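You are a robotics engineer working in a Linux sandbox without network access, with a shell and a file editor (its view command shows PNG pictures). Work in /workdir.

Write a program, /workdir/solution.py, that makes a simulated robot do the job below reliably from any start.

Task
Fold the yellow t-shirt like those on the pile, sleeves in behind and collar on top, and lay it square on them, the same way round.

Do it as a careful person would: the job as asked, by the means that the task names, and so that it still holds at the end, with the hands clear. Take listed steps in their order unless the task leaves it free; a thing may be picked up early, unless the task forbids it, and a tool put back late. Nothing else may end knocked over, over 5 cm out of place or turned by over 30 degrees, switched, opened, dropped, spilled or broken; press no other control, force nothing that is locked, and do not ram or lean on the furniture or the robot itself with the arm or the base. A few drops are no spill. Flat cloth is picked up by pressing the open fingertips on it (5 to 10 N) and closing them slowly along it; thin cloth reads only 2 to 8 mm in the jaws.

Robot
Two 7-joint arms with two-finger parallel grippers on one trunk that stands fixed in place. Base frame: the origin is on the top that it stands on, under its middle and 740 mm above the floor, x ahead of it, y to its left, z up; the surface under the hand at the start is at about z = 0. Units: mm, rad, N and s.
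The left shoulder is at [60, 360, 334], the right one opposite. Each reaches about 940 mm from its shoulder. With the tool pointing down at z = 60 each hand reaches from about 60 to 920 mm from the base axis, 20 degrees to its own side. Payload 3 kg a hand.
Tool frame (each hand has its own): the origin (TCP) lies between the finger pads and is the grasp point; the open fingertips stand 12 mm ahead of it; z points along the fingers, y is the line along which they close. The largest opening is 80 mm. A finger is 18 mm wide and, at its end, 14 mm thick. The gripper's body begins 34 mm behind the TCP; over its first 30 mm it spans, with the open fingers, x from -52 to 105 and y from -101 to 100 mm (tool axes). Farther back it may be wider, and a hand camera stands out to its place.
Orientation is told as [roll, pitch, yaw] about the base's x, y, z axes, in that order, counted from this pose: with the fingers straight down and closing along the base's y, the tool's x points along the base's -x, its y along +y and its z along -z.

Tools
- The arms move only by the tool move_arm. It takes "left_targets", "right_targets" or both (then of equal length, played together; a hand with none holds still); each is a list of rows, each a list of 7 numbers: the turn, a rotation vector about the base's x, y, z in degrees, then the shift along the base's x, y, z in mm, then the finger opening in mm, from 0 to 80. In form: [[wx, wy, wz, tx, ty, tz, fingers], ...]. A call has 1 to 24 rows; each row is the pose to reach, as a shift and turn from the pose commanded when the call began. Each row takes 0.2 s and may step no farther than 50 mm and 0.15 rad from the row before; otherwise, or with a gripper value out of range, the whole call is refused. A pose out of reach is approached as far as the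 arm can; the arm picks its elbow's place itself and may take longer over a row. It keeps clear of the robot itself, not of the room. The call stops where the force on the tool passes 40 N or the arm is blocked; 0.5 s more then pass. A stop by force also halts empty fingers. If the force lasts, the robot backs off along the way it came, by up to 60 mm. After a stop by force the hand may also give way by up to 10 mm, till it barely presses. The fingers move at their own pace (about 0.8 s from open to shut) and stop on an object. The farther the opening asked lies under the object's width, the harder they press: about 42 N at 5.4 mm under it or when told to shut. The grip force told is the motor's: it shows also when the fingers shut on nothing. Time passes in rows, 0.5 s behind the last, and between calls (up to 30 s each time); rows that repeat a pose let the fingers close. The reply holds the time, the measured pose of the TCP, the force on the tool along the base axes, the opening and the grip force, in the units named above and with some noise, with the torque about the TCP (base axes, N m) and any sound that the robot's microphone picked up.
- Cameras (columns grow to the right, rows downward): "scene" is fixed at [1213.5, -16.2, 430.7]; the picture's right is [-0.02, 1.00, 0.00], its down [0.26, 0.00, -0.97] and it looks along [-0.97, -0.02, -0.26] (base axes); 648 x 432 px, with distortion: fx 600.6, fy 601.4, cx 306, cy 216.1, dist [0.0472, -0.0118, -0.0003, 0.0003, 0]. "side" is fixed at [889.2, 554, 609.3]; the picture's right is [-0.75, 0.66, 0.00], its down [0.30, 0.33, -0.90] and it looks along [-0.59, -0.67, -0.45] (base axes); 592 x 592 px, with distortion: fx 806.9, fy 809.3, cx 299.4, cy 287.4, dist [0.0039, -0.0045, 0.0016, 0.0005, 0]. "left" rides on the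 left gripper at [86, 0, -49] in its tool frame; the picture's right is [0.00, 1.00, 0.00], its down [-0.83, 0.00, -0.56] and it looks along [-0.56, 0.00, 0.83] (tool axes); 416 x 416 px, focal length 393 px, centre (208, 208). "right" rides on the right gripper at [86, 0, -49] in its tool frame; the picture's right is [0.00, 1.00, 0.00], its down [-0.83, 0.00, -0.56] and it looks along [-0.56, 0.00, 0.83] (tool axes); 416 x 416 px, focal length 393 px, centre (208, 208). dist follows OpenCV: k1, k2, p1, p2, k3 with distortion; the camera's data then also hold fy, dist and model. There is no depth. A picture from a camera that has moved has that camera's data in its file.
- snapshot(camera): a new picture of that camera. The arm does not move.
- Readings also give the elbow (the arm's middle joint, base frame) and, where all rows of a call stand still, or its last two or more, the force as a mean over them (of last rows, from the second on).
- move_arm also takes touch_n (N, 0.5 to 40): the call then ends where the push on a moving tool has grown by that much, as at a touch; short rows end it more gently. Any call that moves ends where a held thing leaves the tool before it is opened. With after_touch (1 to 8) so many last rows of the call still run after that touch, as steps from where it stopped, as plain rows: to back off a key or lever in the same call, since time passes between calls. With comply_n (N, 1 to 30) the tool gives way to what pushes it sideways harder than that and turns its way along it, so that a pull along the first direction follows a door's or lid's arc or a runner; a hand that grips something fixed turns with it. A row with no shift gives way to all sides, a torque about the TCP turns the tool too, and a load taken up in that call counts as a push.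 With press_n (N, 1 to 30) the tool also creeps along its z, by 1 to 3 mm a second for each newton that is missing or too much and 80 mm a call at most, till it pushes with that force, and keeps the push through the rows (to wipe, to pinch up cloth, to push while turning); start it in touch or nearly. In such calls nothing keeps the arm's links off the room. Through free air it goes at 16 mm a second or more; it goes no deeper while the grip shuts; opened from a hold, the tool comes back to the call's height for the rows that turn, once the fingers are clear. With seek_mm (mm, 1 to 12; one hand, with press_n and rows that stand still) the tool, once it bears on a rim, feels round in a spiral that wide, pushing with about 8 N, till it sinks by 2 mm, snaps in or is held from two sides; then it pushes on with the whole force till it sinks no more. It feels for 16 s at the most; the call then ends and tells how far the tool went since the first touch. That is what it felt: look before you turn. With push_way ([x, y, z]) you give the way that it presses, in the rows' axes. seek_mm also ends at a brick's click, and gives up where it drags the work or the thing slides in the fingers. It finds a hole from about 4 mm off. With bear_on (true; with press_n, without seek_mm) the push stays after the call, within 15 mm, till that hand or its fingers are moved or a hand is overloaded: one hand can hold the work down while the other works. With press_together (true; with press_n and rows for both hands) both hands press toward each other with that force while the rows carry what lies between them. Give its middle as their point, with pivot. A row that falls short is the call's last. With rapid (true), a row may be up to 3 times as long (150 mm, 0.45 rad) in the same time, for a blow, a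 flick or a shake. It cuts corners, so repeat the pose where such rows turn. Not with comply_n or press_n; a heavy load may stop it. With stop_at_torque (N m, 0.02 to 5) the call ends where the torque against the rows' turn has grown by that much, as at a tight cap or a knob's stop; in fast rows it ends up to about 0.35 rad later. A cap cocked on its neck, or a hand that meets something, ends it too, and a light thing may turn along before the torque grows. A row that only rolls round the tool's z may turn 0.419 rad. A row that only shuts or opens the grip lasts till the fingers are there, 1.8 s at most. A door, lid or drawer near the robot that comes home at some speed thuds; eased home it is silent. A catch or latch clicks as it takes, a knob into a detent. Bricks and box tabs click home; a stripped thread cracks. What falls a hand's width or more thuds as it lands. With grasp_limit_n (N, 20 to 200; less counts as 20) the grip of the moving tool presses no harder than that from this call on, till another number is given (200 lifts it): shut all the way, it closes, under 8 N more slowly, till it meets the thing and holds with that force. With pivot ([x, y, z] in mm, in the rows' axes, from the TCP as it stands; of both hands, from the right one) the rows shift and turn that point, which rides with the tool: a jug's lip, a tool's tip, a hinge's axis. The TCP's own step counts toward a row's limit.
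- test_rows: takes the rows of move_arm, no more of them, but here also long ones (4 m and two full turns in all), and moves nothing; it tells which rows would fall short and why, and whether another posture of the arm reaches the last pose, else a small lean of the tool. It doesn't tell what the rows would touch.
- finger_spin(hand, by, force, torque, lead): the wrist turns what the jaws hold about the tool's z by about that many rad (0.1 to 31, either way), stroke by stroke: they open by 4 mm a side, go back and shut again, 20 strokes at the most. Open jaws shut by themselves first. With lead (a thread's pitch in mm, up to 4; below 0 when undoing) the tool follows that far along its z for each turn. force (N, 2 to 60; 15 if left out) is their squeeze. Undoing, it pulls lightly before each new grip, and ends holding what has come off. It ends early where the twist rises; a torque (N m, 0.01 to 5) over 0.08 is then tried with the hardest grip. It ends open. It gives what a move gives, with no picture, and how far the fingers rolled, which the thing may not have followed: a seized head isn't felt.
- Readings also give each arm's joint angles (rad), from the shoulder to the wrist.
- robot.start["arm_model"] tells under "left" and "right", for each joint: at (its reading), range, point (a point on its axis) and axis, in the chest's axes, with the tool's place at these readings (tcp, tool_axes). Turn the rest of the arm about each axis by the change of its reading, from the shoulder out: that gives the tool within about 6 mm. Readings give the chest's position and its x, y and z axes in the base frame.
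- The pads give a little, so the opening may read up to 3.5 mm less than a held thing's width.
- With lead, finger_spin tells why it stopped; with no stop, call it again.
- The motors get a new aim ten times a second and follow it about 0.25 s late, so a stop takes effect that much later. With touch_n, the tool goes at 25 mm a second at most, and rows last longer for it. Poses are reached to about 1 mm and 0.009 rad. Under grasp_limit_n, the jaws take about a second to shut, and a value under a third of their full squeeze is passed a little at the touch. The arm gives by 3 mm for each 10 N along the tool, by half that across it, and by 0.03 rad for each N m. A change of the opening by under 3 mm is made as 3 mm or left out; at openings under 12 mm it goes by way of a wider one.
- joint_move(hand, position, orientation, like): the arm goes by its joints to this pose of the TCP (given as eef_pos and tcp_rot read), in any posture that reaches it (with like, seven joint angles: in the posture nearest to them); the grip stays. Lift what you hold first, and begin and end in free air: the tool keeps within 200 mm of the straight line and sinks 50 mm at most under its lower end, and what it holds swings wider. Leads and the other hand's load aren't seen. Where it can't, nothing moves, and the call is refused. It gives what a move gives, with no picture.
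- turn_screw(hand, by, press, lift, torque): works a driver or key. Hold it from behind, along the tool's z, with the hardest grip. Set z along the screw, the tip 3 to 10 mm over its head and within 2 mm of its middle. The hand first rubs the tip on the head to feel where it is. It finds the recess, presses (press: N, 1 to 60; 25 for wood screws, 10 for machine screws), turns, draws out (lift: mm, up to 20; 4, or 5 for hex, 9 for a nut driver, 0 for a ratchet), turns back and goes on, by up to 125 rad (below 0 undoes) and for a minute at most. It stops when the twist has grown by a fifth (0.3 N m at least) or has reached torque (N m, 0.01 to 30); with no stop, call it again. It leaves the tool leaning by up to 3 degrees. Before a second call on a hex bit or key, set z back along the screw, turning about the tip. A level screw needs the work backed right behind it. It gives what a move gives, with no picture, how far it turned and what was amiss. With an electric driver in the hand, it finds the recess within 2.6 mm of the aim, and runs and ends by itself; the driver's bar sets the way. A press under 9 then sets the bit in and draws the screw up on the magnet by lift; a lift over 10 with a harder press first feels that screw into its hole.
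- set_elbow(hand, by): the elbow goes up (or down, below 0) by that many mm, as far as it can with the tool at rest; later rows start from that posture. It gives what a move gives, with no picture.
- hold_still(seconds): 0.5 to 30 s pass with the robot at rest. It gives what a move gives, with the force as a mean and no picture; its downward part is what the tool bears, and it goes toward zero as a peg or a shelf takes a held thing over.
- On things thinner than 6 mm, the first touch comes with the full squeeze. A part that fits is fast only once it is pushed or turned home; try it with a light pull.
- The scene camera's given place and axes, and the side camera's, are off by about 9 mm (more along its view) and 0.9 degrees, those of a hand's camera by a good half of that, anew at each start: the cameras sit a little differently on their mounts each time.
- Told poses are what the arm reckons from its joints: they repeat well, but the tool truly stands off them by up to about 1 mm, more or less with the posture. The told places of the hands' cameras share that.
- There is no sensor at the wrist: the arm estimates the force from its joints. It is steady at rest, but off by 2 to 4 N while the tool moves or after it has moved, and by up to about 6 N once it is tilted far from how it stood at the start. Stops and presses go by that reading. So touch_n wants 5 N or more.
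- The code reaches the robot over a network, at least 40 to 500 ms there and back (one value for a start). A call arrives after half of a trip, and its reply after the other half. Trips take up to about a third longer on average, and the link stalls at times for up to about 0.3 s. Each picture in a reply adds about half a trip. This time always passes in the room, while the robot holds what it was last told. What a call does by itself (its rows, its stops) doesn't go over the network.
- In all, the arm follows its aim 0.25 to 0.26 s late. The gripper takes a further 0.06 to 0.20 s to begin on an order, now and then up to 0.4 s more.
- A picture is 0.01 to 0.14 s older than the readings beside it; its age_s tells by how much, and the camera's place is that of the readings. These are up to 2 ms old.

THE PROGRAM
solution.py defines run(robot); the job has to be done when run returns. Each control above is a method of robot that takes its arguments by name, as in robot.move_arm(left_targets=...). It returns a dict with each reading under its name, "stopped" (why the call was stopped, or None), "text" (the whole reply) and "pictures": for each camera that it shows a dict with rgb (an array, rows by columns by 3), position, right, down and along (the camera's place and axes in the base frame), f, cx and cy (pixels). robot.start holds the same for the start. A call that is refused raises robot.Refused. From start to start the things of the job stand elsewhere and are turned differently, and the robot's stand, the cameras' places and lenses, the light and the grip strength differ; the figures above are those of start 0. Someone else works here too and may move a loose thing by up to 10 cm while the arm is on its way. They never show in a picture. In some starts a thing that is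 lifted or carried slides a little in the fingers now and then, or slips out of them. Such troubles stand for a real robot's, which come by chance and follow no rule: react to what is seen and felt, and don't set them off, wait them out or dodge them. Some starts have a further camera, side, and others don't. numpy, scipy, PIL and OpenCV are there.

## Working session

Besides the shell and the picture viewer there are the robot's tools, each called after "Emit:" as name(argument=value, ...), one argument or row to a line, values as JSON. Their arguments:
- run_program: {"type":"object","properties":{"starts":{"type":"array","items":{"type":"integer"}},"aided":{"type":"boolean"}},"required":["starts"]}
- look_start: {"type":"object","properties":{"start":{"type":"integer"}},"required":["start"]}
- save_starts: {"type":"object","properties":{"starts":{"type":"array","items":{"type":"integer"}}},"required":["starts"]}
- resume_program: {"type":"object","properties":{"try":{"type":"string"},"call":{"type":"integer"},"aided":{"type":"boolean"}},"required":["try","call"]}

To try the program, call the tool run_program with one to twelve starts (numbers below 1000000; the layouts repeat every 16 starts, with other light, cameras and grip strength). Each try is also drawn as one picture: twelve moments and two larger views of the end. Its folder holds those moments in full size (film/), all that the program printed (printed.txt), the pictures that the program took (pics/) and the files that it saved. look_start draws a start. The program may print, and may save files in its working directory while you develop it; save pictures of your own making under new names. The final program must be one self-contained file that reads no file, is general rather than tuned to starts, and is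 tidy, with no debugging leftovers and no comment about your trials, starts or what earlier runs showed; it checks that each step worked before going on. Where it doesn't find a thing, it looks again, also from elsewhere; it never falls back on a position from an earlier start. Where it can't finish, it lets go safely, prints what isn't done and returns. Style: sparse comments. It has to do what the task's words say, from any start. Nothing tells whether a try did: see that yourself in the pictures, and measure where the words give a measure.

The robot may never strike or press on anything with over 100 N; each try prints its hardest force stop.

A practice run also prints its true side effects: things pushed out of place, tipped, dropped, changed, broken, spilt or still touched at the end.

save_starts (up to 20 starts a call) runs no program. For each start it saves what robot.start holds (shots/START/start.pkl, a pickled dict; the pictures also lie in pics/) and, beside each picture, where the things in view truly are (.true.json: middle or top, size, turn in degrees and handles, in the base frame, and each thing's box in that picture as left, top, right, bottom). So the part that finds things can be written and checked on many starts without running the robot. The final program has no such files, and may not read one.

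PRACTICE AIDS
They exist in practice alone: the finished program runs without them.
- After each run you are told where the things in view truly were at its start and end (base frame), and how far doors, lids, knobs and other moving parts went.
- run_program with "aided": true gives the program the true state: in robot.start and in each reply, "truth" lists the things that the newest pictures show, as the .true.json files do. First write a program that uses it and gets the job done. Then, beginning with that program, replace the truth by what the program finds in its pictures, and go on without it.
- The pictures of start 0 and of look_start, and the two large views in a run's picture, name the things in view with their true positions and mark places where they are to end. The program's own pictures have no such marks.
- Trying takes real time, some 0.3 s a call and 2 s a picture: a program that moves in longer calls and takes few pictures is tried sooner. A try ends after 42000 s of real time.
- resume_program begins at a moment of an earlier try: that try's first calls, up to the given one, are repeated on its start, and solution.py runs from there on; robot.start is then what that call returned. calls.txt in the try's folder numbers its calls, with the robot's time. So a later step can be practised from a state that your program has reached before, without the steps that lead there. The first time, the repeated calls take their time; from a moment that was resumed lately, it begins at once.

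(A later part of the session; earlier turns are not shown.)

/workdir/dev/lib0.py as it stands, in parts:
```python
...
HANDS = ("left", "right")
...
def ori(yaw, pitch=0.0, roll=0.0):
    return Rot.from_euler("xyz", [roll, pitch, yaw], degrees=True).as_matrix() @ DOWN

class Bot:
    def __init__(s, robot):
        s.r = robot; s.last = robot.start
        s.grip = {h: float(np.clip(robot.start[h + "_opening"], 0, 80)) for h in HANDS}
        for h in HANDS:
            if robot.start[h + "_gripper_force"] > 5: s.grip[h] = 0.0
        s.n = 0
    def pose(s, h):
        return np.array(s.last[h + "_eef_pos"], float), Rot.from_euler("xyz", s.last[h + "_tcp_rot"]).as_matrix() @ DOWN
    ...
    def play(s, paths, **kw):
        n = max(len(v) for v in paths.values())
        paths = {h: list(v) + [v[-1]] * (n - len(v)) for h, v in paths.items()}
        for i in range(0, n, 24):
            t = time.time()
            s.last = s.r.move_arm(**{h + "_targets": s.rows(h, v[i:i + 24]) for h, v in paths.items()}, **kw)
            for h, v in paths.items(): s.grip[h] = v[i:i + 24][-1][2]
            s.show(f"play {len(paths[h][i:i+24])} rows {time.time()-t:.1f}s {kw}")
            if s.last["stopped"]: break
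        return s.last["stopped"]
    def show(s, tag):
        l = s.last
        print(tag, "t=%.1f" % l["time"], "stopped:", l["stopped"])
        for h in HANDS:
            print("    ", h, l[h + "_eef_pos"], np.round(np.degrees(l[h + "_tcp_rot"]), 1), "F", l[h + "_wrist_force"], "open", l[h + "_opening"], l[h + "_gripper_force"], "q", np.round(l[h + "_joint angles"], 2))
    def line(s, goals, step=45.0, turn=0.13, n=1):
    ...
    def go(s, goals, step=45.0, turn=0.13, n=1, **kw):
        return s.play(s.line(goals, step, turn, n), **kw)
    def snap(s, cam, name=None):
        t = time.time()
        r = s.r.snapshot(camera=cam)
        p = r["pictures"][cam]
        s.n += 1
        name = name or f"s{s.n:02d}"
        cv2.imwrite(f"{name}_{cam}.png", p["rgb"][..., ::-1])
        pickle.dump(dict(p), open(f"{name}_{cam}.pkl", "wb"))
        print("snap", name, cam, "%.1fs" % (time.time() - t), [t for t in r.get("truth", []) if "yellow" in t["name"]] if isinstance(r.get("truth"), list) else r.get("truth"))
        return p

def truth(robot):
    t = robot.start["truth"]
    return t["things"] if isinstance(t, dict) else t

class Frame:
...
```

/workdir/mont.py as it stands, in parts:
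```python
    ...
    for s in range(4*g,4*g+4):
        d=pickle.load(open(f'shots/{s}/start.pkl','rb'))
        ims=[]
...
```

```bash
cd /workdir; ls runs/003_start7 runs/003_start7/pics runs/003_start7/film | head -120; cut -c1-260 runs/003_start7/printed.txt | head -170; cat runs/003_start7/calls.txt
```

```text
runs/003_start7:
calls.txt
film
film.png
pics
printed.txt
s01_left.pkl
s01_left.png
s02_right.pkl
s02_right.png
s03_left.pkl
s03_left.png
s04_left.pkl
s04_left.png
s05_side.pkl
s05_side.png
s06_left.pkl
s06_left.png
s07_side.pkl
s07_side.png
s08_scene.pkl
s08_scene.png
s09_side.pkl
s09_side.png
s10_scene.pkl
s10_scene.png
s11_left.pkl
s11_left.png
s12_side.pkl
s12_side.png
s13_scene.pkl
s13_scene.png
solution.py

runs/003_start7/film:
00_0s.png
01_6s.png
02_6s.png
03_20s.png
04_24s.png
05_30s.png
06_30s.png
07_31s.png
08_37s.png
09_39s.png
10_39s.png
11_39s.png

runs/003_start7/pics:
000_left.json
000_left.png
000_right.json
000_right.png
000_scene.json
000_scene.png
000_side.json
000_side.png
002_left.json
002_left.png
003_right.json
003_right.png
007_left.json
007_left.png
012_left.json
012_left.png
013_side.json
013_side.png
015_left.json
015_left.png
016_side.json
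016_side.png
017_scene.json
017_scene.png
022_side.json
022_side.png
023_scene.json
023_scene.png
028_left.json
028_left.png
029_side.json
029_side.png
030_scene.json
030_scene.png
/workdir/runs/003_start7 ['.link', 'solution.py', 'printed.txt', 'pics']
[{'name': 'yellow t-shirt', 'centre': [353.0, 19.0, 2.0], 'corners': [[138.0, 155.0, 3.0], [159.0, -145.0, 2.0], [470.0, -203.0, 3.0], [438.0, 256.0, 3.0]], 'top_z': 8.0, 'own_corners': [[159.0, -145.0, 2.0], [138.0, 155.0, 3.0], [438.0, 256.0, 3.0], [470.0, -
play 8 rows 1.4s {} t=2.3 stopped: None
     left [447.6, 25.9, 480.4] [ 0.1 29.6  0.1] F [1.2, 1.4, -0.8] open 79.9 0.1 q [0.33 0.14 0.28 1.5  0.27 1.93 0.66]
     right [399.5, -400.2, 350.4] [ 0.  19.8  0. ] F [1.5, 1.5, 2.2] open 79.9 0.1 q [-0.01 -0.43 -0.08  2.42 -0.06  1.5  -0.06]
time: 2.3
left_eef_pos: [447.6, 25.9, 480.4]
left_tcp_rot: [0.002, 0.516, 0.002]
left_wrist_force: [1.2, 1.4, -0.8]
left_torque: [-0.02, 0.13, -0.06]
left_opening: 79.9
left_gripper_force: 0.1
left_joint angles: [0.333, 0.141, 0.276, 1.496, 0.267, 1.932, 0.658]
left_elbow: [169.0, 299.4, 635.9]
right_eef_pos: [399.5, -400.2, 350.4]
right_tcp_rot: [0.0, 0.346, 0.0]
right_wrist_force: [1.5, 1.5, 2.2]
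right_torque: [-0.06, -0.05, -0.1]
right_opening: 79.9
right_gripper_force: 0.1
right_joint angles: [-0.009, -0.428, -0.08, 2.417, -0.059, 1.496, -0.061]
right_elbow: [3.0, -366.1, 656.0]
left joints allow a turn about the tool's z of: [4.363, -1.396]
right joints allow a turn about the tool's z of: [2.269, -4.712]
chest position: [0.3, 0.1, 334.1]
chest axes: [[1.0, 0.0, 0.0], [0.0, 1.0, 0.0], [0.0, 0.0, 1.0]]
dict_keys(['stopped', 'text', 'time', 'left_eef_pos', 'left_tcp_rot', 'left_wrist_force', 'left_torque', 'left_opening', 'left_gripper_force', 'left_joint angles', 'left_elbow', 'right_eef_pos', 'right_tcp_rot', 'right_wrist_force', 'right_torque', 'right_open
snap s01 left 0.8s [{'name': 'yellow t-shirt', 'centre': [353.0, 19.0, 2.0], 'corners': [[138.0, 155.0, 3.0], [159.0, -145.0, 2.0], [470.0, -203.0, 3.0], [438.0, 256.0, 3.0]], 'top_z': 8.0, 'own_corners': [[159.0, -145.0, 2.0], [138.0, 155.0, 3.0], [438.0, 256
snap s02 right 0.6s [{'name': 'yellow t-shirt', 'centre': [353.0, 19.0, 2.0], 'corners': [[138.0, 155.0, 3.0], [159.0, -145.0, 2.0], [470.0, -203.0, 3.0], [438.0, 256.0, 3.0]], 'top_z': 8.0, 'own_corners': [[159.0, -145.0, 2.0], [138.0, 155.0, 3.0], [438.0, 25
play 11 rows 2.2s {} t=6.4 stopped: None
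     left [438.6, 221.0, 59.8] [-0.3  0.7  3.6] F [0.8, 0.8, 2.4] open 40.1 0.1 q [ 0.22  0.23  0.12  2.69 -0.07  0.23  0.46]
     right [399.9, -399.4, 350.6] [ 0.  20.   0.1] F [0.9, 2.3, 2.0] open 79.9 0.1 q [-0.01 -0.42 -0.08  2.41 -0.06  1.5  -0.06]
play 1 rows 1.7s {} t=7.5 stopped: None
     left [439.7, 221.5, 24.0] [-0.2  0.7  3.6] F [0.6, 0.3, 2.0] open 40.1 0.0 q [ 0.25  0.36  0.07  2.66 -0.12  0.14  0.49]
     right [399.8, -399.3, 350.5] [ 0.  20.   0.1] F [0.9, 2.4, 1.3] open 79.9 0.0 q [-0.01 -0.42 -0.08  2.41 -0.06  1.5  -0.06]
snap s03 left 1.3s [{'name': 'yellow t-shirt', 'centre': [353.0, 19.0, 2.0], 'corners': [[138.0, 155.0, 3.0], [159.0, -145.0, 2.0], [470.0, -203.0, 3.0], [438.0, 256.0, 3.0]], 'top_z': 8.0, 'own_corners': [[159.0, -145.0, 2.0], [138.0, 155.0, 3.0], [438.0, 256
play 5 rows 7.1s {'touch_n': 6} t=9.7 stopped: stopped in row 4 (left hand): the force on the tool changed by as much as was asked; the commanded pose now lies on the row's line, as far along as the tool got
     left [440.0, 219.9, 15.3] [-0.2  0.6  3.6] F [1.4, 0.9, 2.6] open 40.1 0.0 q [ 0.26  0.39  0.06  2.65 -0.12  0.12  0.5 ]
     right [399.9, -399.4, 350.5] [ 0.  20.1  0.1] F [1.1, 2.7, 1.3] open 79.9 0.1 q [-0.01 -0.42 -0.08  2.41 -0.06  1.5  -0.06]
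time: 9.7
left_eef_pos: [440.0, 219.9, 15.3]
left_tcp_rot: [-0.004, 0.01, 0.063]
left_wrist_force: [1.4, 0.9, 2.6]
left_torque: [0.02, 0.32, -0.13]
left_opening: 40.1
left_gripper_force: 0.0
left_joint angles: [0.262, 0.387, 0.059, 2.646, -0.122, 0.117, 0.501]
left_elbow: [247.8, 305.1, 594.9]
right_eef_pos: [399.9, -399.4, 350.5]
right_tcp_rot: [0.0, 0.351, 0.002]
right_wrist_force: [1.1, 2.7, 1.3]
right_torque: [-0.18, -0.12, -0.08]
right_opening: 79.9
right_gripper_force: 0.1
right_joint angles: [-0.009, -0.422, -0.079, 2.412, -0.058, 1.501, -0.061]
right_elbow: [5.1, -365.7, 655.8]
left joints allow a turn about the tool's z of: [4.887, -2.443]
chest position: [0.3, 0.1, 334.1]
chest axes: [[1.0, 0.0, 0.0], [0.0, 1.0, 0.0], [0.0, 0.0, 1.0]]
stopped in row 4 (left hand): the force on the tool changed by as much as was asked; the commanded pose now lies on the row's line, as far along as the tool got
play 4 rows 10.2s {'press_n': 8} t=11.3 stopped: None
     left [439.7, 220.3, 15.3] [-0.3  0.6  3.6] F [0.8, -0.3, 3.0] open 40.1 0.1 q [ 0.26  0.39  0.06  2.65 -0.12  0.12  0.5 ]
     right [399.8, -399.4, 350.6] [ 0.  20.1  0.1] F [1.0, 2.5, 1.7] open 79.9 0.0 q [-0.01 -0.42 -0.08  2.41 -0.06  1.5  -0.06]
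time: 11.3
left_eef_pos: [439.7, 220.3, 15.3]
left_tcp_rot: [-0.005, 0.01, 0.063]
left_wrist_force: [0.8, -0.3, 3.0]
left_mean force: [0.55, 0.64, 7.01]
left_torque: [0.1, 0.1, 0.0]
left_opening: 40.1
left_gripper_force: 0.1
left_joint angles: [0.262, 0.387, 0.059, 2.648, -0.122, 0.115, 0.501]
left_elbow: [248.1, 305.0, 596.0]
right_eef_pos: [399.8, -399.4, 350.6]
right_tcp_rot: [0.0, 0.351, 0.002]
right_wrist_force: [1.0, 2.5, 1.7]
right_mean force: [1.1, 2.64, 1.35]
right_torque: [-0.16, -0.14, -0.09]
right_opening: 79.9
right_gripper_force: 0.0
right_joint angles: [-0.009, -0.422, -0.079, 2.412, -0.058, 1.501, -0.061]
right_elbow: [5.1, -365.7, 655.8]
left joints allow a turn about the tool's z of: [4.887, -2.443]
chest position: [0.2, 0.1, 334.1]
chest axes: [[1.0, 0.0, 0.0002], [0.0, 1.0, 0.0], [-0.0002, 0.0, 1.0]]
play 12 rows 75.3s {'press_n': 8} t=19.6 stopped: None
     left [439.5, 220.7, 14.6] [0.1 0.4 4. ] F [0.8, 0.3, 6.3] open 4.4 9.4 q [ 0.28  0.39  0.04  2.65 -0.13  0.11  0.52]
     right [399.8, -399.4, 350.6] [ 0.  20.1  0.1] F [1.0, 2.5, 1.3] open 79.9 0.1 q [-0.01 -0.42 -0.08  2.41 -0.06  1.5  -0.06]
time: 19.6
left_eef_pos: [439.5, 220.7, 14.6]
left_tcp_rot: [0.002, 0.007, 0.07]
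left_wrist_force: [0.8, 0.3, 6.3]
left_mean force: [0.78, 0.41, 7.98]
left_torque: [-0.15, 0.04, 0.01]
left_opening: 4.4
left_gripper_force: 9.4
left_joint angles: [0.283, 0.387, 0.04, 2.649, -0.126, 0.112, 0.515]
left_elbow: [247.0, 302.0, 595.0]
right_eef_pos: [399.8, -399.4, 350.6]
right_tcp_rot: [0.0, 0.351, 0.002]
right_wrist_force: [1.0, 2.5, 1.3]
right_mean force: [0.85, 2.51, 1.4]
right_torque: [-0.16, -0.13, -0.09]
right_opening: 79.9
right_gripper_force: 0.1
right_joint angles: [-0.009, -0.422, -0.079, 2.412, -0.058, 1.501, -0.061]
right_elbow: [5.1, -365.7, 655.8]
left joints allow a turn about the tool's z of: [4.887, -2.443]
chest position: [0.3, 0.1, 334.1]
chest axes: [[1.0, 0.0, 0.0001], [0.0, 1.0, 0.0], [-0.0001, 0.0, 1.0]]
snap s04 left 6.4s [{'name': 'yellow t-shirt', 'centre': [358.0, 34.0, 2.0], 'corners': [[139.0, 163.0, 2.0], [170.0, -137.0, 2.0], [480.0, -185.0, 2.0], [472.0, 220.0, 2.0]], 'top_z': 18.0, 'own_corners': [[170.0, -137.0, 2.0], [139.0, 163.0, 2.0], [439.0, 23
snap s05 side 9.2s [{'name': 'yellow t-shirt', 'centre': [358.0, 34.0, 2.0], 'corners': [[139.0, 163.0, 2.0], [170.0, -137.0, 2.0], [480.0, -185.0, 2.0], [472.0, 220.0, 2.0]], 'top_z': 18.0, 'own_corners': [[170.0, -137.0, 2.0], [139.0, 163.0, 2.0], [439.0, 23
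play 5 rows 21.6s {} t=22.6 stopped: None
     left [441.1, 190.4, 77.8] [0.2 0.4 3.9] F [0.3, 0.4, -1.0] open 4.4 8.9 q [ 0.3   0.19  0.11  2.66 -0.07  0.3   0.54]
     right [399.9, -399.4, 350.5] [ 0.  20.1  0.1] F [0.9, 2.6, 1.5] open 79.9 0.1 q [-0.01 -0.42 -0.08  2.41 -0.06  1.5  -0.06]
snap s06 left 3.6s [{'name': 'yellow t-shirt', 'centre': [358.0, 31.0, 8.0], 'corners': [[141.0, 164.0, 4.0], [170.0, -136.0, 2.0], [480.0, -185.0, 2.0], [479.0, 189.0, 51.0]], 'top_z': 76.0, 'own_corners': [[170.0, -136.0, 2.0], [141.0, 164.0, 4.0], [442.0, 2
snap s07 side 5.2s [{'name': 'yellow t-shirt', 'centre': [358.0, 31.0, 8.0], 'corners': [[141.0, 164.0, 3.0], [170.0, -136.0, 2.0], [480.0, -185.0, 2.0], [479.0, 189.0, 51.0]], 'top_z': 76.0, 'own_corners': [[170.0, -136.0, 2.0], [141.0, 164.0, 3.0], [442.0, 2
snap s08 scene 5.2s [{'name': 'yellow t-shirt', 'centre': [358.0, 31.0, 8.0], 'corners': [[141.0, 164.0, 3.0], [170.0, -136.0, 2.0], [480.0, -185.0, 2.0], [479.0, 189.0, 51.0]], 'top_z': 76.0, 'own_corners': [[170.0, -136.0, 2.0], [141.0, 164.0, 3.0], [442.0, 
play 6 rows 17.3s {} t=26.2 stopped: None
     left [445.8, 116.3, 115.1] [-0.2  0.5  3.9] F [1.3, 2.1, -0.2] open 4.4 9.5 q [ 0.38  0.16  0.17  2.54 -0.04  0.45  0.66]
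     right [399.9, -399.4, 350.5] [ 0.  20.1  0.1] F [0.8, 2.4, 1.4] open 79.9 0.1 q [-0.01 -0.42 -0.08  2.41 -0.06  1.5  -0.06]
play 6 rows 15.1s {} t=28.2 stopped: None
     left [452.0, 36.7, 79.8] [-0.2  0.5  3.9] F [0.3, 1.8, 1.3] open 4.4 9.6 q [ 0.5   0.36  0.17  2.36 -0.12  0.44  0.84]
     right [399.9, -399.4, 350.6] [ 0.  20.1  0.1] F [0.9, 2.5, 1.3] open 79.9 0.1 q [-0.01 -0.42 -0.08  2.41 -0.06  1.5  -0.06]
play 4 rows 11.6s {} t=29.9 stopped: None
     left [454.7, 11.3, 30.2] [-0.2  0.5  3.9] F [1.0, 1.5, 1.0] open 4.4 9.3 q [ 0.57  0.52  0.13  2.26 -0.16  0.37  0.9 ]
     right [399.9, -399.4, 350.6] [ 0.  20.1  0.1] F [0.7, 2.3, 1.2] open 79.9 0.1 q [-0.01 -0.42 -0.08  2.41 -0.06  1.5  -0.06]
snap s09 side 3.8s [{'name': 'yellow t-shirt', 'centre': [362.0, 3.0, 5.0], 'corners': [[169.0, -134.0, 2.0], [471.0, -194.0, 2.0], [544.0, 103.0, 2.0], [192.0, 155.0, 3.0]], 'top_z': 30.0, 'own_corners': [[169.0, -134.0, 2.0], [192.0, 155.0, 3.0], [456.0, 28.
snap s10 scene 5.1s [{'name': 'yellow t-shirt', 'centre': [362.0, 3.0, 5.0], 'corners': [[169.0, -134.0, 2.0], [471.0, -194.0, 2.0], [544.0, 103.0, 2.0], [192.0, 155.0, 3.0]], 'top_z': 30.0, 'own_corners': [[169.0, -134.0, 2.0], [192.0, 155.0, 3.0], [457.0, 28
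play 3 rows 12.3s {} t=33.1 stopped: None
     left [454.6, 11.7, 30.1] [-0.3  0.5  3.9] F [1.1, 1.4, 1.1] open 40.5 0.2 q [ 0.57  0.52  0.13  2.27 -0.16  0.36  0.9 ]
     right [399.9, -399.4, 350.5] [ 0.  20.1  0.1] F [0.7, 2.5, 1.7] open 79.9 0.1 q [-0.01 -0.42 -0.08  2.41 -0.06  1.5  -0.06]
play 3 rows 7.3s {} t=34.6 stopped: None
     left [453.6, 11.9, 99.8] [-0.3  0.4  3.9] F [0.9, 0.9, -0.8] open 40.5 0.0 q [ 0.53  0.34  0.18  2.31 -0.11  0.5   0.86]
     right [399.9, -399.4, 350.5] [ 0.1 20.1  0.1] F [0.7, 2.5, 1.2] open 79.9 0.1 q [-0.01 -0.42 -0.08  2.41 -0.06  1.5  -0.06]
play 9 rows 2.3s {} t=37.3 stopped: None
     left [447.5, 25.4, 479.9] [ 0.3 29.8 -0.1] F [0.9, 0.9, -0.2] open 79.9 0.0 q [0.38 0.14 0.23 1.49 0.27 1.94 0.65]
     right [399.9, -399.4, 350.6] [ 0.  20.1  0.1] F [1.0, 1.8, 1.0] open 79.9 0.1 q [-0.01 -0.42 -0.08  2.41 -0.06  1.5  -0.06]
snap s11 left 0.9s [{'name': 'yellow t-shirt', 'centre': [362.0, 4.0, 5.0], 'corners': [[169.0, -134.0, 2.0], [471.0, -193.0, 2.0], [544.0, 103.0, 2.0], [192.0, 155.0, 3.0]], 'top_z': 33.0, 'own_corners': [[169.0, -134.0, 2.0], [192.0, 155.0, 3.0], [455.0, 32.
snap s12 side 1.3s [{'name': 'yellow t-shirt', 'centre': [362.0, 4.0, 5.0], 'corners': [[169.0, -134.0, 2.0], [471.0, -193.0, 2.0], [544.0, 103.0, 2.0], [192.0, 155.0, 3.0]], 'top_z': 33.0, 'own_corners': [[169.0, -134.0, 2.0], [192.0, 155.0, 3.0], [455.0, 32.
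snap s13 scene 1.1s [{'name': 'yellow t-shirt', 'centre': [362.0, 4.0, 5.0], 'corners': [[169.0, -134.0, 2.0], [471.0, -193.0, 2.0], [544.0, 103.0, 2.0], [192.0, 155.0, 3.0]], 'top_z': 33.0, 'own_corners': [[169.0, -134.0, 2.0], [192.0, 155.0, 3.0], [455.0, 32
1 2.3 s move_arm
2 2.7 s snapshot
3 3.2 s snapshot
4 6.4 s move_arm
5 7.5 s move_arm
6 7.8 s snapshot
7 9.7 s move_arm
8 11.3 s move_arm
9 19.6 s move_arm
10 19.9 s snapshot
11 20.5 s snapshot
12 22.6 s move_arm
13 22.9 s snapshot
14 23.4 s snapshot
15 23.9 s snapshot
16 26.2 s move_arm
17 28.2 s move_arm
18 29.9 s move_arm
19 30.2 s snapshot
20 30.9 s snapshot
21 33.1 s move_arm
22 34.6 s move_arm
23 37.3 s move_arm
24 37.7 s snapshot
25 38.2 s snapshot
26 38.8 s snapshot
```

View /workdir/runs/003_start7/film.png

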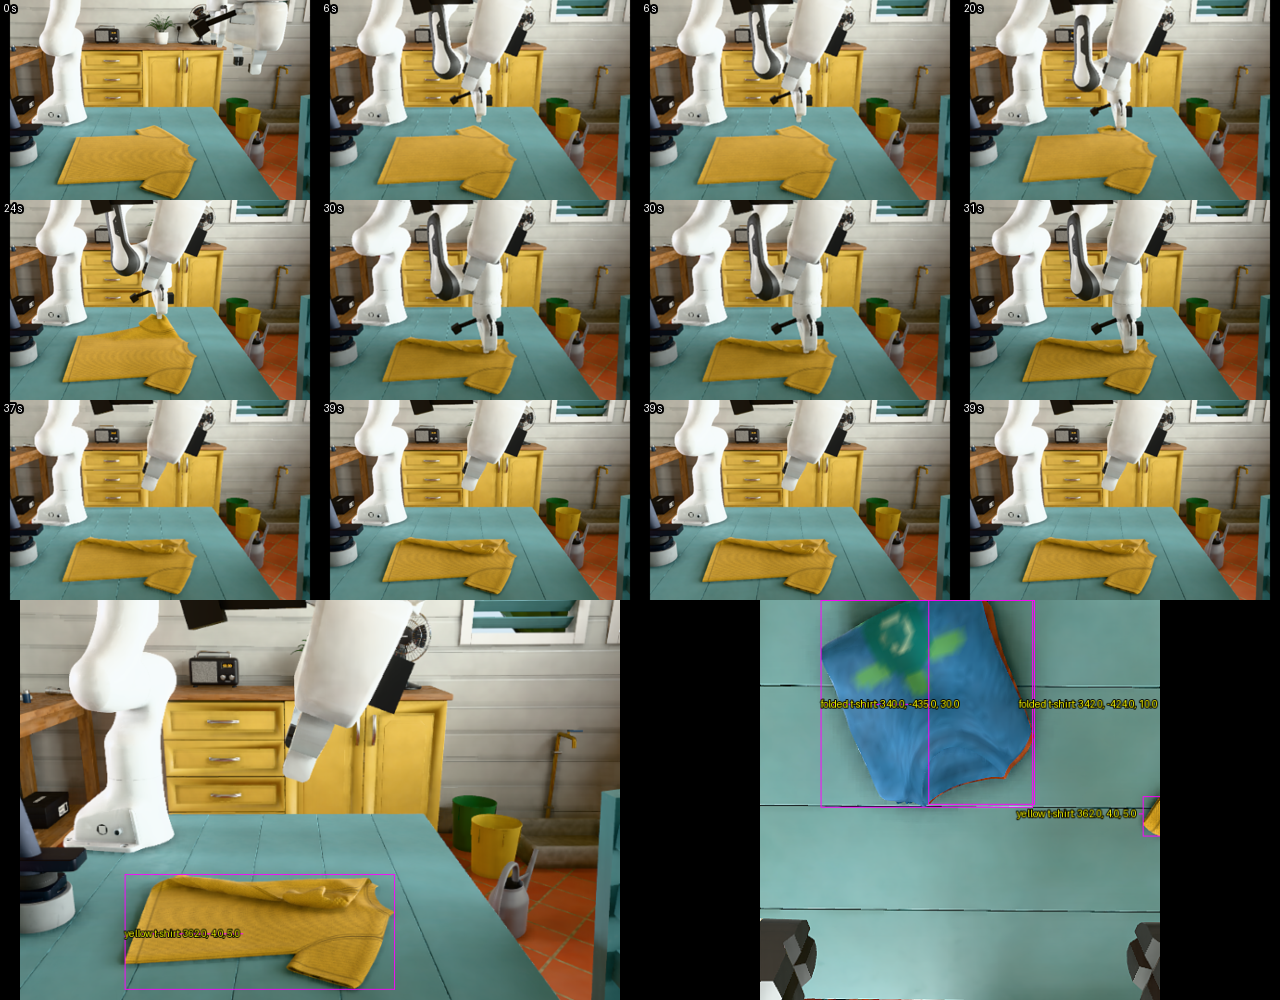

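```bash
cd /workdir; cat > m.py <<'E'
import sys,cv2,numpy as np,os
# usage: m.py out cols height files...
out,cols,h=sys.argv[1],int(sys.argv[2]),int(sys.argv[3])
ims=[]
for f in sys.argv[4:]:
    im=cv2.imread(f); w=int(im.shape[1]*h/im.shape[0]); im=cv2.resize(im,(w,h),interpolation=cv2.INTER_AREA if h<im.shape[0] else cv2.INTER_CUBIC)
    cv2.putText(im,os.path.basename(f)[:-4],(5,18),0,0.55,(255,0,255),2); ims.append(im)
rows=[np.hstack(ims[i:i+cols]) for i in range(0,len(ims),cols)]
W=max(r.shape[1] for r in rows)
cv2.imwrite(out,np.vstack([np.pad(r,((0,0),(0,W-r.shape[1]),(0,0))) for r in rows]))
E
cd runs/003_start7; python3 ../../m.py ../../view/a.png 3 500 s01_left.png s03_left.png s04_left.png s06_left.png s07_side.png s11_left.png
```

```text
(no output)
```

View /workdir/view/a.png

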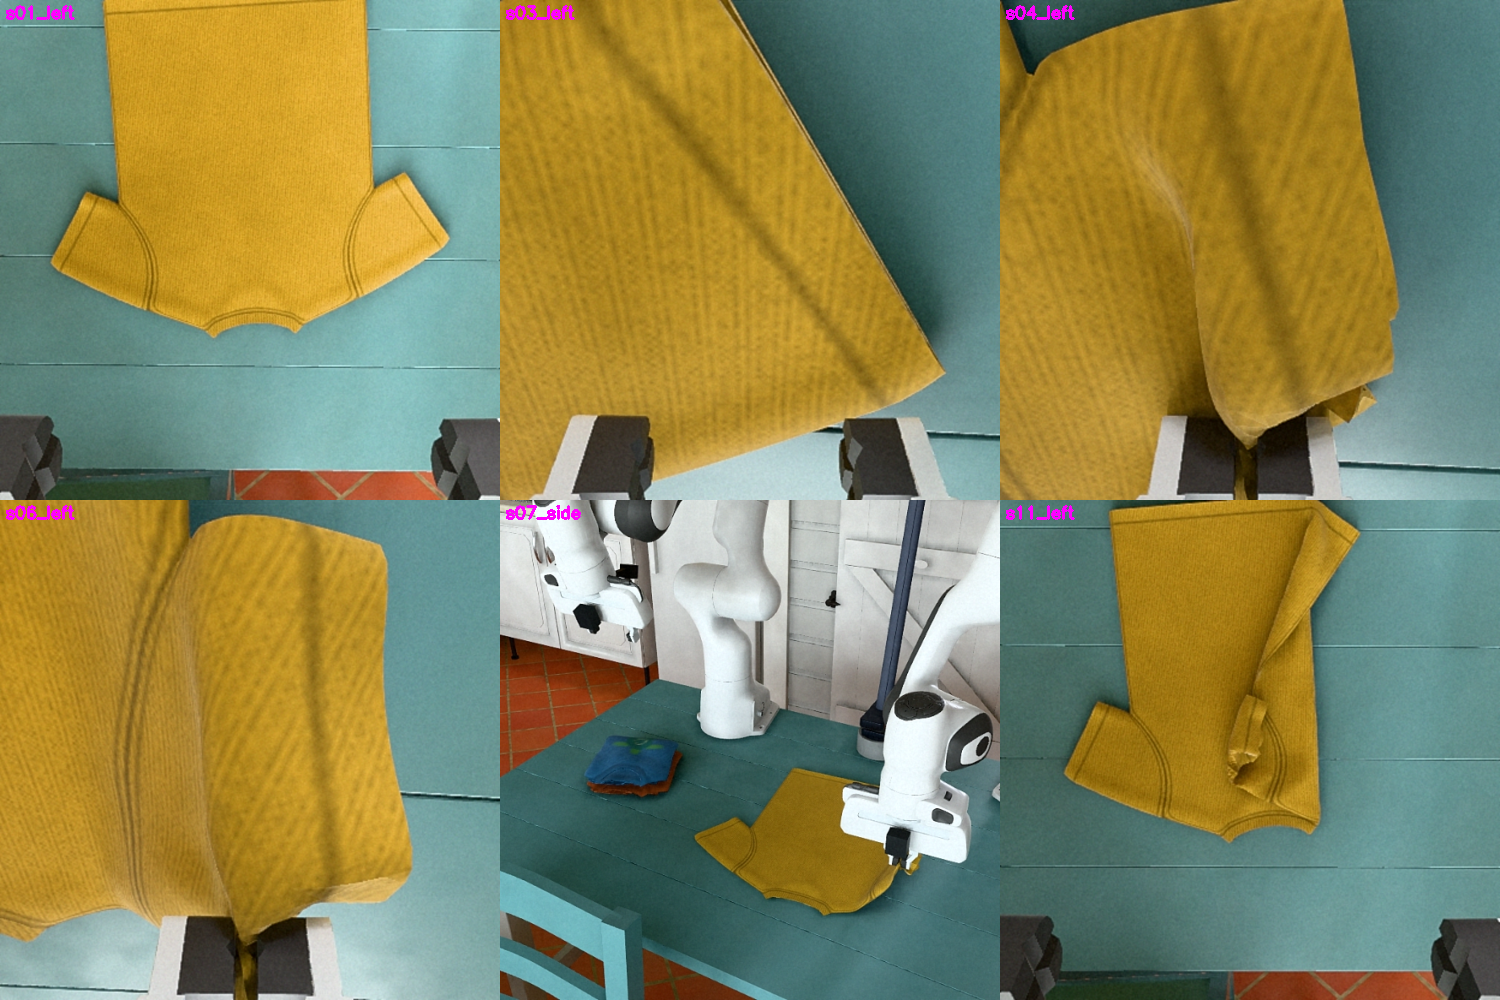

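```bash
cd /workdir; cat > dev/geo.py <<'E'
import numpy as np, cv2, pickle
def project(p, P):
    d = np.asarray(P, float) - p["position"]
    x, y, z = d @ p["right"], d @ p["down"], d @ p["along"]
    z = np.where(z > 1, z, np.nan)
    x, y = x / z, y / z
    if "dist" in p:
        k1, k2, p1, p2, k3 = p["dist"][:5]
        r = x * x + y * y; r = np.where(r < 1.0, r, np.nan); g = 1 + r * (k1 + r * (k2 + r * k3))
        x, y = x * g + 2 * p1 * x * y + p2 * (r + 2 * x * x), y * g + p1 * (r + 2 * y * y) + 2 * p2 * x * y
    return np.stack([p["cx"] + p["f"] * x, p["cy"] + p.get("fy", p["f"]) * y], -1)
def ortho(p, o, d, ur, vr, z=0, s=1.0):
    # up = +u, left = +v
    d = np.array(d, float); d /= np.linalg.norm(d); n = np.array([-d[1], d[0]])
    U, V = np.meshgrid(np.arange(ur[1], ur[0], -s), np.arange(vr[1], vr[0], -s), indexing="ij")
    P = np.dstack([o[0] + U * d[0] + V * n[0], o[1] + U * d[1] + V * n[1], np.full(U.shape, float(z))])
    uv = np.nan_to_num(project(p, P), nan=-99).astype(np.float32) - 0.5
    return cv2.remap(p["rgb"], uv[..., 0], uv[..., 1], cv2.INTER_LINEAR)
def grid(im, ur, vr, s=1.0, step=100):
    im = im.copy(); o = im.copy()
    for u in range(-1000, 1001, step):
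        r = int((ur[1] - u) / s); cv2.line(o, (0, r), (im.shape[1], r), (255, 255, 255), 1); cv2.putText(im, str(u), (2, r - 2), 0, 0.35, (255, 0, 255), 1)
        c = int((vr[1] - u) / s); cv2.line(o, (c, 0), (c, im.shape[0]), (255, 255, 255), 1); cv2.putText(im, str(u), (c + 2, 10), 0, 0.35, (255, 0, 255), 1)
    return cv2.addWeighted(im, 0.75, o, 0.25, 0)
E
python3 - <<'E'
import sys; sys.path.insert(0,'dev')
from geo import *
ims=[]
for s,c in [(0,'scene'),(2,'side'),(3,'side'),(6,'side'),(9,'side'),(14,'side')]:
    d=pickle.load(open(f'shots/{s}/start.pkl','rb'))
    im=grid(ortho(d['pictures'][c],(0,0),(1,0),(-300,900),(-900,900),0,3.0),(-300,900),(-900,900),3.0)
    cv2.putText(im,f'{s}',(30,40),0,1,(255,0,255),2); ims.append(im)
cv2.imwrite('view/a.png',np.vstack([np.hstack(ims[:3]),np.hstack(ims[3:])])[...,::-1])
p=pickle.load(open('runs/003_start7/s01_left.pkl','rb'))
im=grid(ortho(p,(148.5,5),(383.5,27),(-20,440),(-260,260),3,0.6),(-20,440),(-260,260),0.6,50)
cv2.imwrite('view/b.png',im[...,::-1])
E
```

```text
(no output)
```

View /workdir/view/a.png

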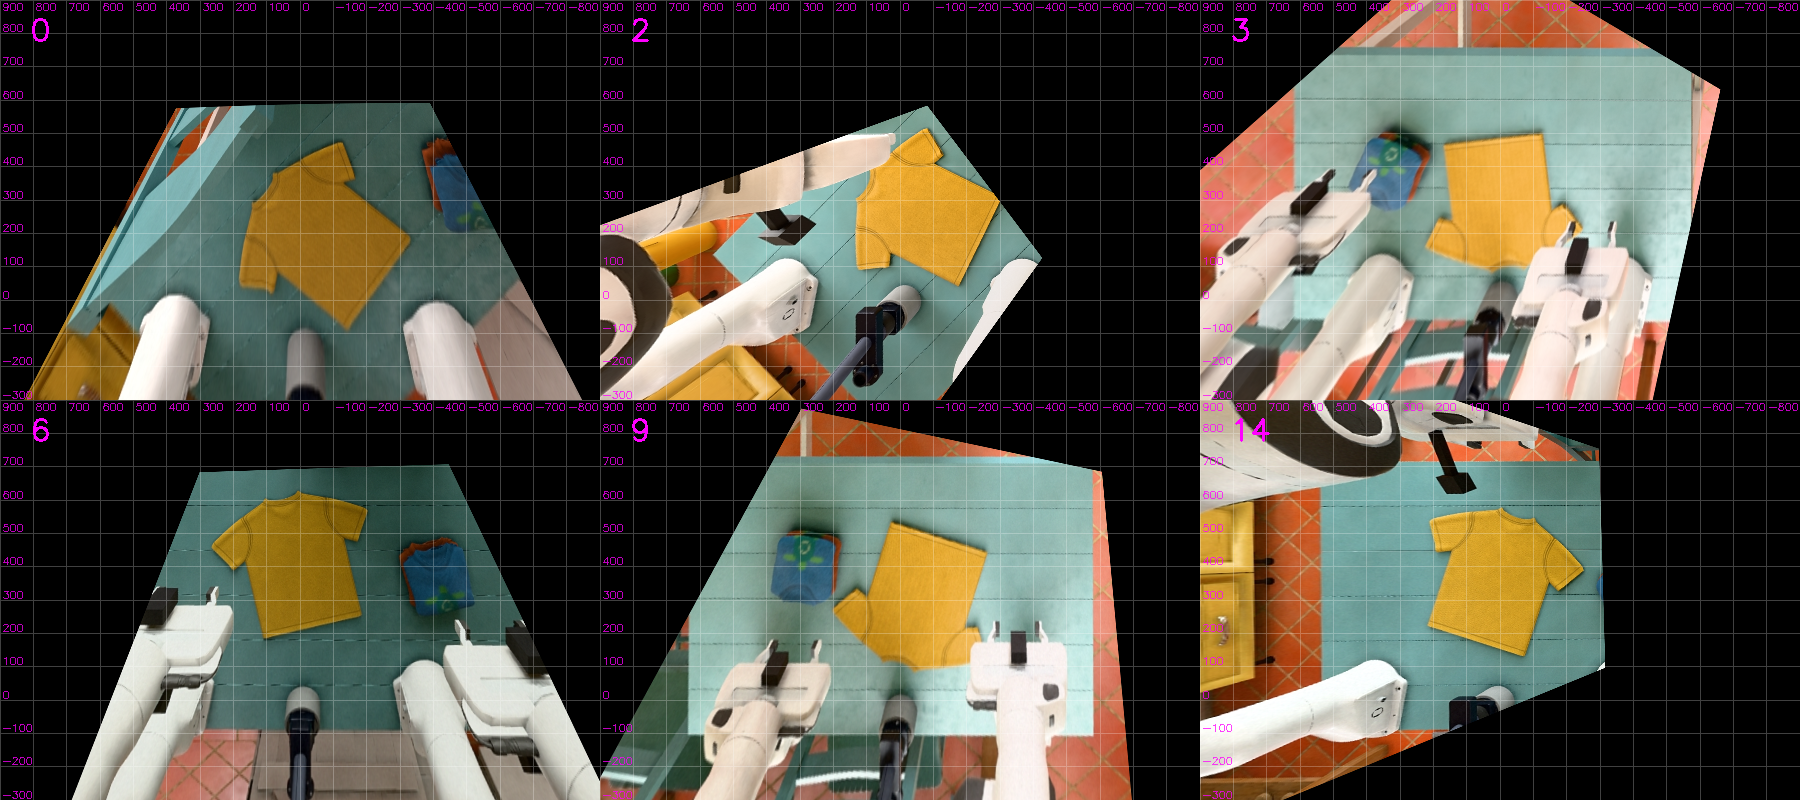

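View /workdir/view/b.png

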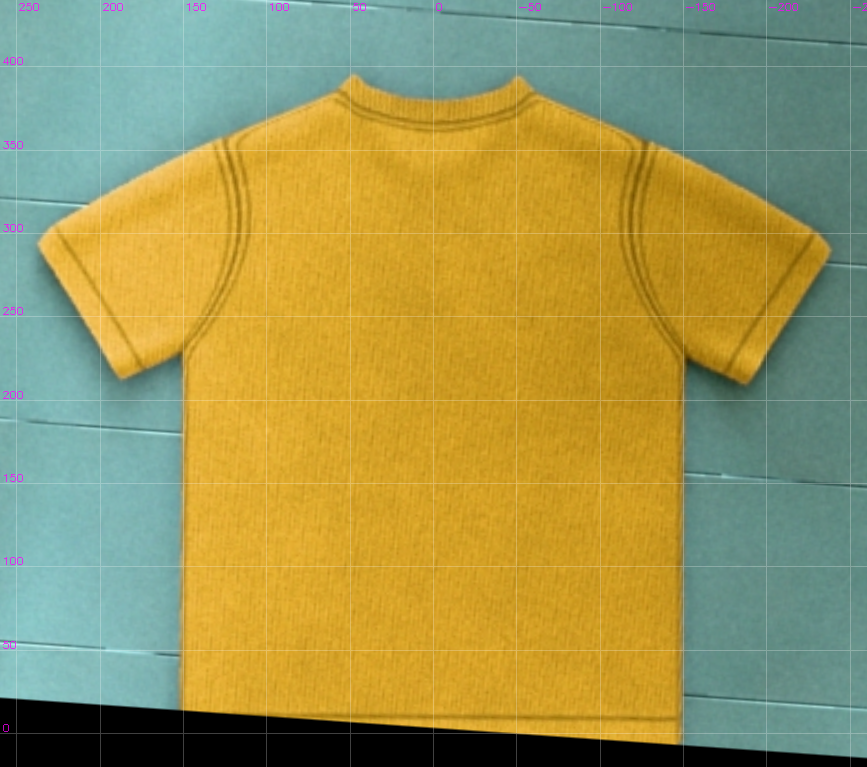

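```bash
cd /workdir; python3 - <<'E'
s=open('dev/lib0.py').read()
s=s.replace('''        print(tag, "t=%.1f" % l["time"], "stopped:", l["stopped"])
        for h in HANDS:
            print("    ", h, l[h + "_eef_pos"], np.round(np.degrees(l[h + "_tcp_rot"]), 1), "F", l[h + "_wrist_force"], "open", l[h + "_opening"], l[h + "_gripper_force"], "q", np.round(l[h + "_joint angles"], 2))''',
'''        extra = [x for x in l["text"].split("\\n") if not x.startswith(("left", "right", "chest", "time"))]
        print(tag, "t=%.1f" % l["time"], *extra)
        for h in hands:
            print("    ", h[0], l[h + "_eef_pos"], np.round(np.degrees(l[h + "_tcp_rot"])), "F", l.get(h + "_mean force", l[h + "_wrist_force"]), "op", l[h + "_opening"], l[h + "_gripper_force"], "q", np.round(l[h + "_joint angles"], 1))''')
s=s.replace('def show(s, tag):','def show(s, tag, hands=HANDS):')
s=s.replace('''            s.show(f"play {len(paths[h][i:i+24])} rows {time.time()-t:.1f}s {kw}")''','''            err = {h[0]: round(float(np.linalg.norm(s.pose(h)[0] - v[i:i + 24][-1][0]))) for h, v in paths.items()}
            s.show(f"play {len(paths[h][i:i+24])} rows {time.time()-t:.0f}s {kw} err {err}", paths)''')
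s=s.replace('''        print("snap", name, cam, "%.1fs" % (time.time() - t), [t for t in r.get("truth", []) if "yellow" in t["name"]] if isinstance(r.get("truth"), list) else r.get("truth"))''',
'''        s.last = r
        for t in r.get("truth", []):
            if "yellow" in t["name"]: s.shirt = t; print("snap", name, cam, t["own_corners"], t["neck"], t["top_z"], t["lies_open"])''')
s+='''
Z = np.array([0, 0, 1.0])
def lean(R, way, deg):
    w = np.array([way[0], way[1], 0.0]); w /= np.linalg.norm(w)
    return Rot.from_rotvec(np.cross(Z, w) * np.radians(deg)).as_matrix() @ R
def tip(p, R, g): return (np.array(p, float) - 12 * R[:, 2], R, g)
def vec(deg): return np.array([np.cos(np.radians(deg)), np.sin(np.radians(deg)), 0.0])
def frame_of(sh):
    c = np.array(sh["own_corners"]); o = (c[0] + c[1]) / 2
    return Frame(o, np.array(sh["neck"]) - o)
def startno():
    import os, re
    return int(re.search(r"start(\\d+)", os.getcwd()).group(1))
'''
open('dev/lib0.py','w').write(s)
E
cat > dev/e2.py <<'E'

def side_fold(b, F, sgn, var):
    sleeve, hem = ("left", "right") if sgn > 0 else ("right", "left")
    spec = {sleeve: ((278, 225), 31.7), hem: ((28, 150), 0.0)}
    G = {}
    for h, ((u, v), a) in spec.items():
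        nang = F.yaw + sgn * (90 + a)
        n = vec(nang); E = F(u, sgn * v)
        yaw = F.yaw + sgn * a
        w, m, roll = var["w"], var["m"], var["roll"]
        if var["par"]:
            yaw = yaw - 90 * (1 if h == "left" else -1)
            c0 = c1 = E - n * m
        else:
            c0 = E - n * (m - w / 2); c1 = E - n * (m - 2)
        G[h] = dict(n=n, yaw=yaw, R=lean(ori(yaw), n, roll), c0=c0, c1=c1, a=a, w=w, roll=roll)
    b.go({h: tip(g["c0"] + Z * 160, g["R"], g["w"]) for h, g in G.items()})
    b.go({h: tip(g["c0"] + Z * 8, g["R"], g["w"]) for h, g in G.items()})
    paths = {}
    for h, g in G.items():
        k = int((g["w"] - 2) / 4)
        paths[h] = [tip(g["c0"] + Z * 8, g["R"], g["w"])] * 4
        for i in range(1, k + 1):
            paths[h].append(tip(g["c0"] + (g["c1"] - g["c0"]) * i / k + Z * 8, g["R"], g["w"] * (1 - i / k)))
        paths[h] += [paths[h][-1]]
    b.play(paths, press_n=7)
    for h in G: b.snap(h)
    paths = {}
    N = 14
    for h, g in G.items():
        q = g["c1"][:2] - F.o; u0, v0 = q @ F.d, sgn * (q @ F.n)
        v1 = 2 * 88 - v0 + 5
        L = (v0 - v1) / 2
        paths[h] = []
        for i in range(1, N + 1):
            t = i / N
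            yaw = g["yaw"] - 2 * sgn * g["a"] * t
            n = vec(F.yaw + sgn * (90 + g["a"] * (1 - 2 * t)))
            R = lean(ori(yaw), n, g["roll"] * (1 - t) - var["out"] * t)
            z = 3 + 0.85 * L * np.sin(np.pi * t) + 17 * t
            paths[h].append(tip(F(u0, sgn * ((v0 + v1) / 2 + L * np.cos(np.pi * t)), z), R, 0))
    b.play(paths)
    for h in G: b.snap(h)
    b.snap("side")
    out = {}
    for h, g in G.items():
        p, R, _ = paths[h][-1]; n = vec(F.yaw + sgn * (90 - g["a"]))
        out[h] = [(p, R, 30)] + [(p - n * a + Z * z, R, 30) for a, z in [(6, 2), (14, 8), (22, 25), (30, 60), (30, 100), (30, 140)]]
    b.play(out)

def look(b, F, name):
    b.go({"left": (F(240, 0, 470), ori(0, 32), 80), "right": ([400, -400, 300], ori(0), 80)})
    b.snap("left", name); b.snap("side", name)

def run(robot):
    b = Bot(robot)
    b.shirt = [t for t in truth(robot) if "yellow" in t["name"]][0]
    F = frame_of(b.shirt)
    V0 = dict(par=0, w=30, m=20, roll=4, out=20)
    V1 = dict(par=0, w=22, m=28, roll=0, out=20)
    V2 = dict(par=1, w=22, m=12, roll=0, out=20)
    V3 = dict(par=0, w=24, m=14, roll=6, out=20)
    va = {6: (V0, V1), 22: (V2, V3)}[startno()]
    side_fold(b, F, 1, va[0])
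    look(b, F, "f1")
    c = np.array(b.shirt["own_corners"])
    F0 = F
    # refit on the untouched side
    hem, sl = c[0][:2], c[3][:2]
    ang = np.arctan2(*(sl - hem)[::-1]) - np.arctan2(-80, 306)
    d = np.array([np.cos(ang), np.sin(ang)])
    F = Frame(hem + 150 * np.array([-d[1], d[0]]), d)
    print("frames", F0.o, F0.yaw, F.o, F.yaw)
    b.go({"left": ([350, 250, 300], ori(0), 80)})
    side_fold(b, F, -1, va[1])
    look(b, F, "f2")
E
cat dev/lib0.py dev/e2.py > solution.py
```

```text
(no output)
```

Emit:
run_program(
  starts=[6,22],
  aided=true,
)

```text
start 6: the program crashed; ended at 10 s after 5 calls; force stops 0; side effects: beach tee is still touched; picture: runs/004_start6/film.png
truly, at the start (base frame, mm): yellow t-shirt middle [431.0, 19.0, 2.0], its own corners (two of the hem, then the upper outer ends) [[265.0, -174.0, 2.0], [197.0, 119.0, 3.0], [477.0, 266.0, 3.0], [581.0, -182.0, 3.0]], the middle of its top edge [606.0, 60.0, 2.0], 100% lying open; folded t-shirt middle [391.0, -389.0, 30.0], turned -77.0 degrees; folded t-shirt middle [395.0, -379.0, 10.0], turned -79.0 degrees
truly, at the end (base frame, mm): yellow t-shirt middle [429.0, 23.0, 2.0], its own corners (two of the hem, then the upper outer ends) [[263.0, -170.0, 2.0], [211.0, 114.0, 5.0], [480.0, 261.0, 3.0], [581.0, -177.0, 3.0]], the middle of its top edge [603.0, 65.0, 2.0], 100% lying open
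play 13 rows 2s {} err {'l': 1, 'r': 0} t=3.6
     l [452.8, 252.0, 171.9] [-4.  0. 45.] F [0.1, -0.9, 0.2] op 30.0 0.1 q [ 0.2 -0.1  0.1  2.7  0.1  0.5  1. ]
     r [224.9, 121.1, 171.6] [-4.  0. 13.] F [0.2, -0.1, 0.9] op 30.0 0.1 q [ 0.5  0.2  0.7  2.3 -0.3  0.8  1.2]
play 4 rows 2s {} err {'l': 1, 'r': 1} t=5.3
     l [454.0, 251.4, 20.2] [-4.  0. 45.] F [-0.7, 1.3, -0.9] op 30.0 0.1 q [0.2 0.4 0.1 2.7 0.1 0.  0.9]
     r [225.5, 121.3, 20.1] [-4.  0. 13.] F [-0.4, -0.6, 0.8] op 30.0 0.0 q [ 0.7  0.6  0.4  2.2 -0.6  0.5  1.5]
play 12 rows 20s {'press_n': 7} err {'l': 6, 'r': 6} t=8.5
     l [463.2, 242.2, 13.8] [-4. -0. 45.] F [-1.6, 3.1, 13.8] op 3.0 8.0 q [0.2 0.4 0.1 2.6 0.1 0.  1. ]
     r [228.7, 108.5, 14.5] [-4. -0. 13.] F [-0.1, 3.9, 6.4] op 2.5 10.9 q [ 0.7  0.6  0.4  2.3 -0.7  0.5  1.5]
snap s01 left [[263.0, -170.0, 2.0], [211.0, 114.0, 5.0], [480.0, 261.0, 3.0], [581.0, -177.0, 3.0]] [603.0, 65.0, 2.0] 13.0 1.0
snap s02 right [[263.0, -170.0, 2.0], [211.0, 114.0, 5.0], [480.0, 262.0, 3.0], [581.0, -177.0, 3.0]] [603.0, 65.0, 2.0] 13.0 1.0
Traceback (most recent call last):
  File "solution.py", line 155, in run
    side_fold(b, F, 1, va[0])
    ~~~~~~~~~^^^^^^^^^^^^^^^^
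  File "solution.py", line 133, in side_fold
    b.play(paths)
    ~~~~~~^^^^^^^
  File "solution.py", line 29, in play
    s.last = s.r.move_arm(**{h + "_targets": s.rows(h, v[i:i + 24]) for h, v in paths.items()}, **kw)
                                             ~~~~~~^^^^^^^^^^^^^^^^
  File "solution.py", line 22, in rows
    p0, R0 = s.pose(h)
             ~~~~~~^^^
  File "solution.py", line 20, in pose
    return np.array(s.last[h + "_eef_pos"], float), Rot.from_euler("xyz", s.last[h + "_tcp_rot"]).as_matrix() @ DOWN
                    ~~~~~~^^^^^^^^^^^^^^^^
KeyError: 'left_eef_pos'

start 22: the program crashed; ended at 10 s after 5 calls; force stops 0; side effects: beach tee is still touched; picture: runs/004_start22/film.png
truly, at the start (base frame, mm): yellow t-shirt middle [431.0, 19.0, 2.0], its own corners (two of the hem, then the upper outer ends) [[265.0, -174.0, 2.0], [197.0, 119.0, 3.0], [477.0, 266.0, 3.0], [581.0, -182.0, 3.0]], the middle of its top edge [606.0, 60.0, 2.0], 100% lying open; folded t-shirt middle [391.0, -388.0, 30.0], turned -77.0 degrees; folded t-shirt middle [395.0, -379.0, 10.0], turned -79.0 degrees
truly, at the end (base frame, mm): yellow t-shirt middle [428.0, 24.0, 2.0], its own corners (two of the hem, then the upper outer ends) [[265.0, -169.0, 2.0], [206.0, 120.0, 1.0], [470.0, 259.0, 1.0], [578.0, -176.0, 3.0]], the middle of its top edge [602.0, 66.0, 2.0], 100% lying open
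play 14 rows 2s {} err {'l': 1, 'r': 1} t=3.6
     l [458.6, 246.3, 172.6] [ -0.   0. -45.] F [-0.4, 0.0, 1.4] op 21.7 0.3 q [ 0.2 -0.1  0.   2.7  0.   0.6 -0.5]
     r [226.1, 113.2, 171.7] [  0.   0. 103.] F [1.7, -0.6, -3.3] op 22.4 0.1 q [ 0.7  0.1  0.5  2.4 -0.1  0.6 -0.5]
play 4 rows 2s {} err {'l': 1, 'r': 1} t=5.1
     l [459.8, 245.9, 19.9] [  0.   0. -45.] F [0.2, -1.4, 0.2] op 21.7 0.0 q [ 0.3  0.4  0.   2.6 -0.1  0.1 -0.5]
     r [227.5, 113.2, 20.3] [  0.  -0. 103.] F [0.5, -2.9, -4.4] op 22.4 0.1 q [ 0.8  0.5  0.3  2.3 -0.5  0.3 -0.2]
play 10 rows 32s {'press_n': 7} err {'l': 5, 'r': 5} t=9.2
     l [459.2, 246.1, 14.9] [ -0.  -0. -45.] F [-0.32, -1.0, 6.35] op 3.1 37.0 q [ 0.2  0.4  0.   2.6 -0.1  0.1 -0.5]
     r [227.2, 113.6, 14.8] [ -0.  -0. 103.] F [0.96, -2.74, 7.09] op 0.0 28.8 q [ 0.9  0.6  0.3  2.3 -0.5  0.3 -0.2]
snap s01 left [[265.0, -169.0, 2.0], [206.0, 120.0, 1.0], [470.0, 259.0, 1.0], [578.0, -176.0, 3.0]] [602.0, 66.0, 2.0] 12.0 1.0
snap s02 right [[265.0, -169.0, 2.0], [206.0, 120.0, 1.0], [470.0, 259.0, 1.0], [578.0, -176.0, 3.0]] [602.0, 66.0, 2.0] 12.0 1.0
Traceback (most recent call last):
  File "solution.py", line 155, in run
    side_fold(b, F, 1, va[0])
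    ~~~~~~~~~^^^^^^^^^^^^^^^^
  File "solution.py", line 133, in side_fold
    b.play(paths)
    ~~~~~~^^^^^^^
  File "solution.py", line 29, in play
    s.last = s.r.move_arm(**{h + "_targets": s.rows(h, v[i:i + 24]) for h, v in paths.items()}, **kw)
                                             ~~~~~~^^^^^^^^^^^^^^^^
  File "solution.py", line 22, in rows
    p0, R0 = s.pose(h)
             ~~~~~~^^^
  File "solution.py", line 20, in pose
    return np.array(s.last[h + "_eef_pos"], float), Rot.from_euler("xyz", s.last[h + "_tcp_rot"]).as_matrix() @ DOWN
                    ~~~~~~^^^^^^^^^^^^^^^^
KeyError: 'left_eef_pos'
```

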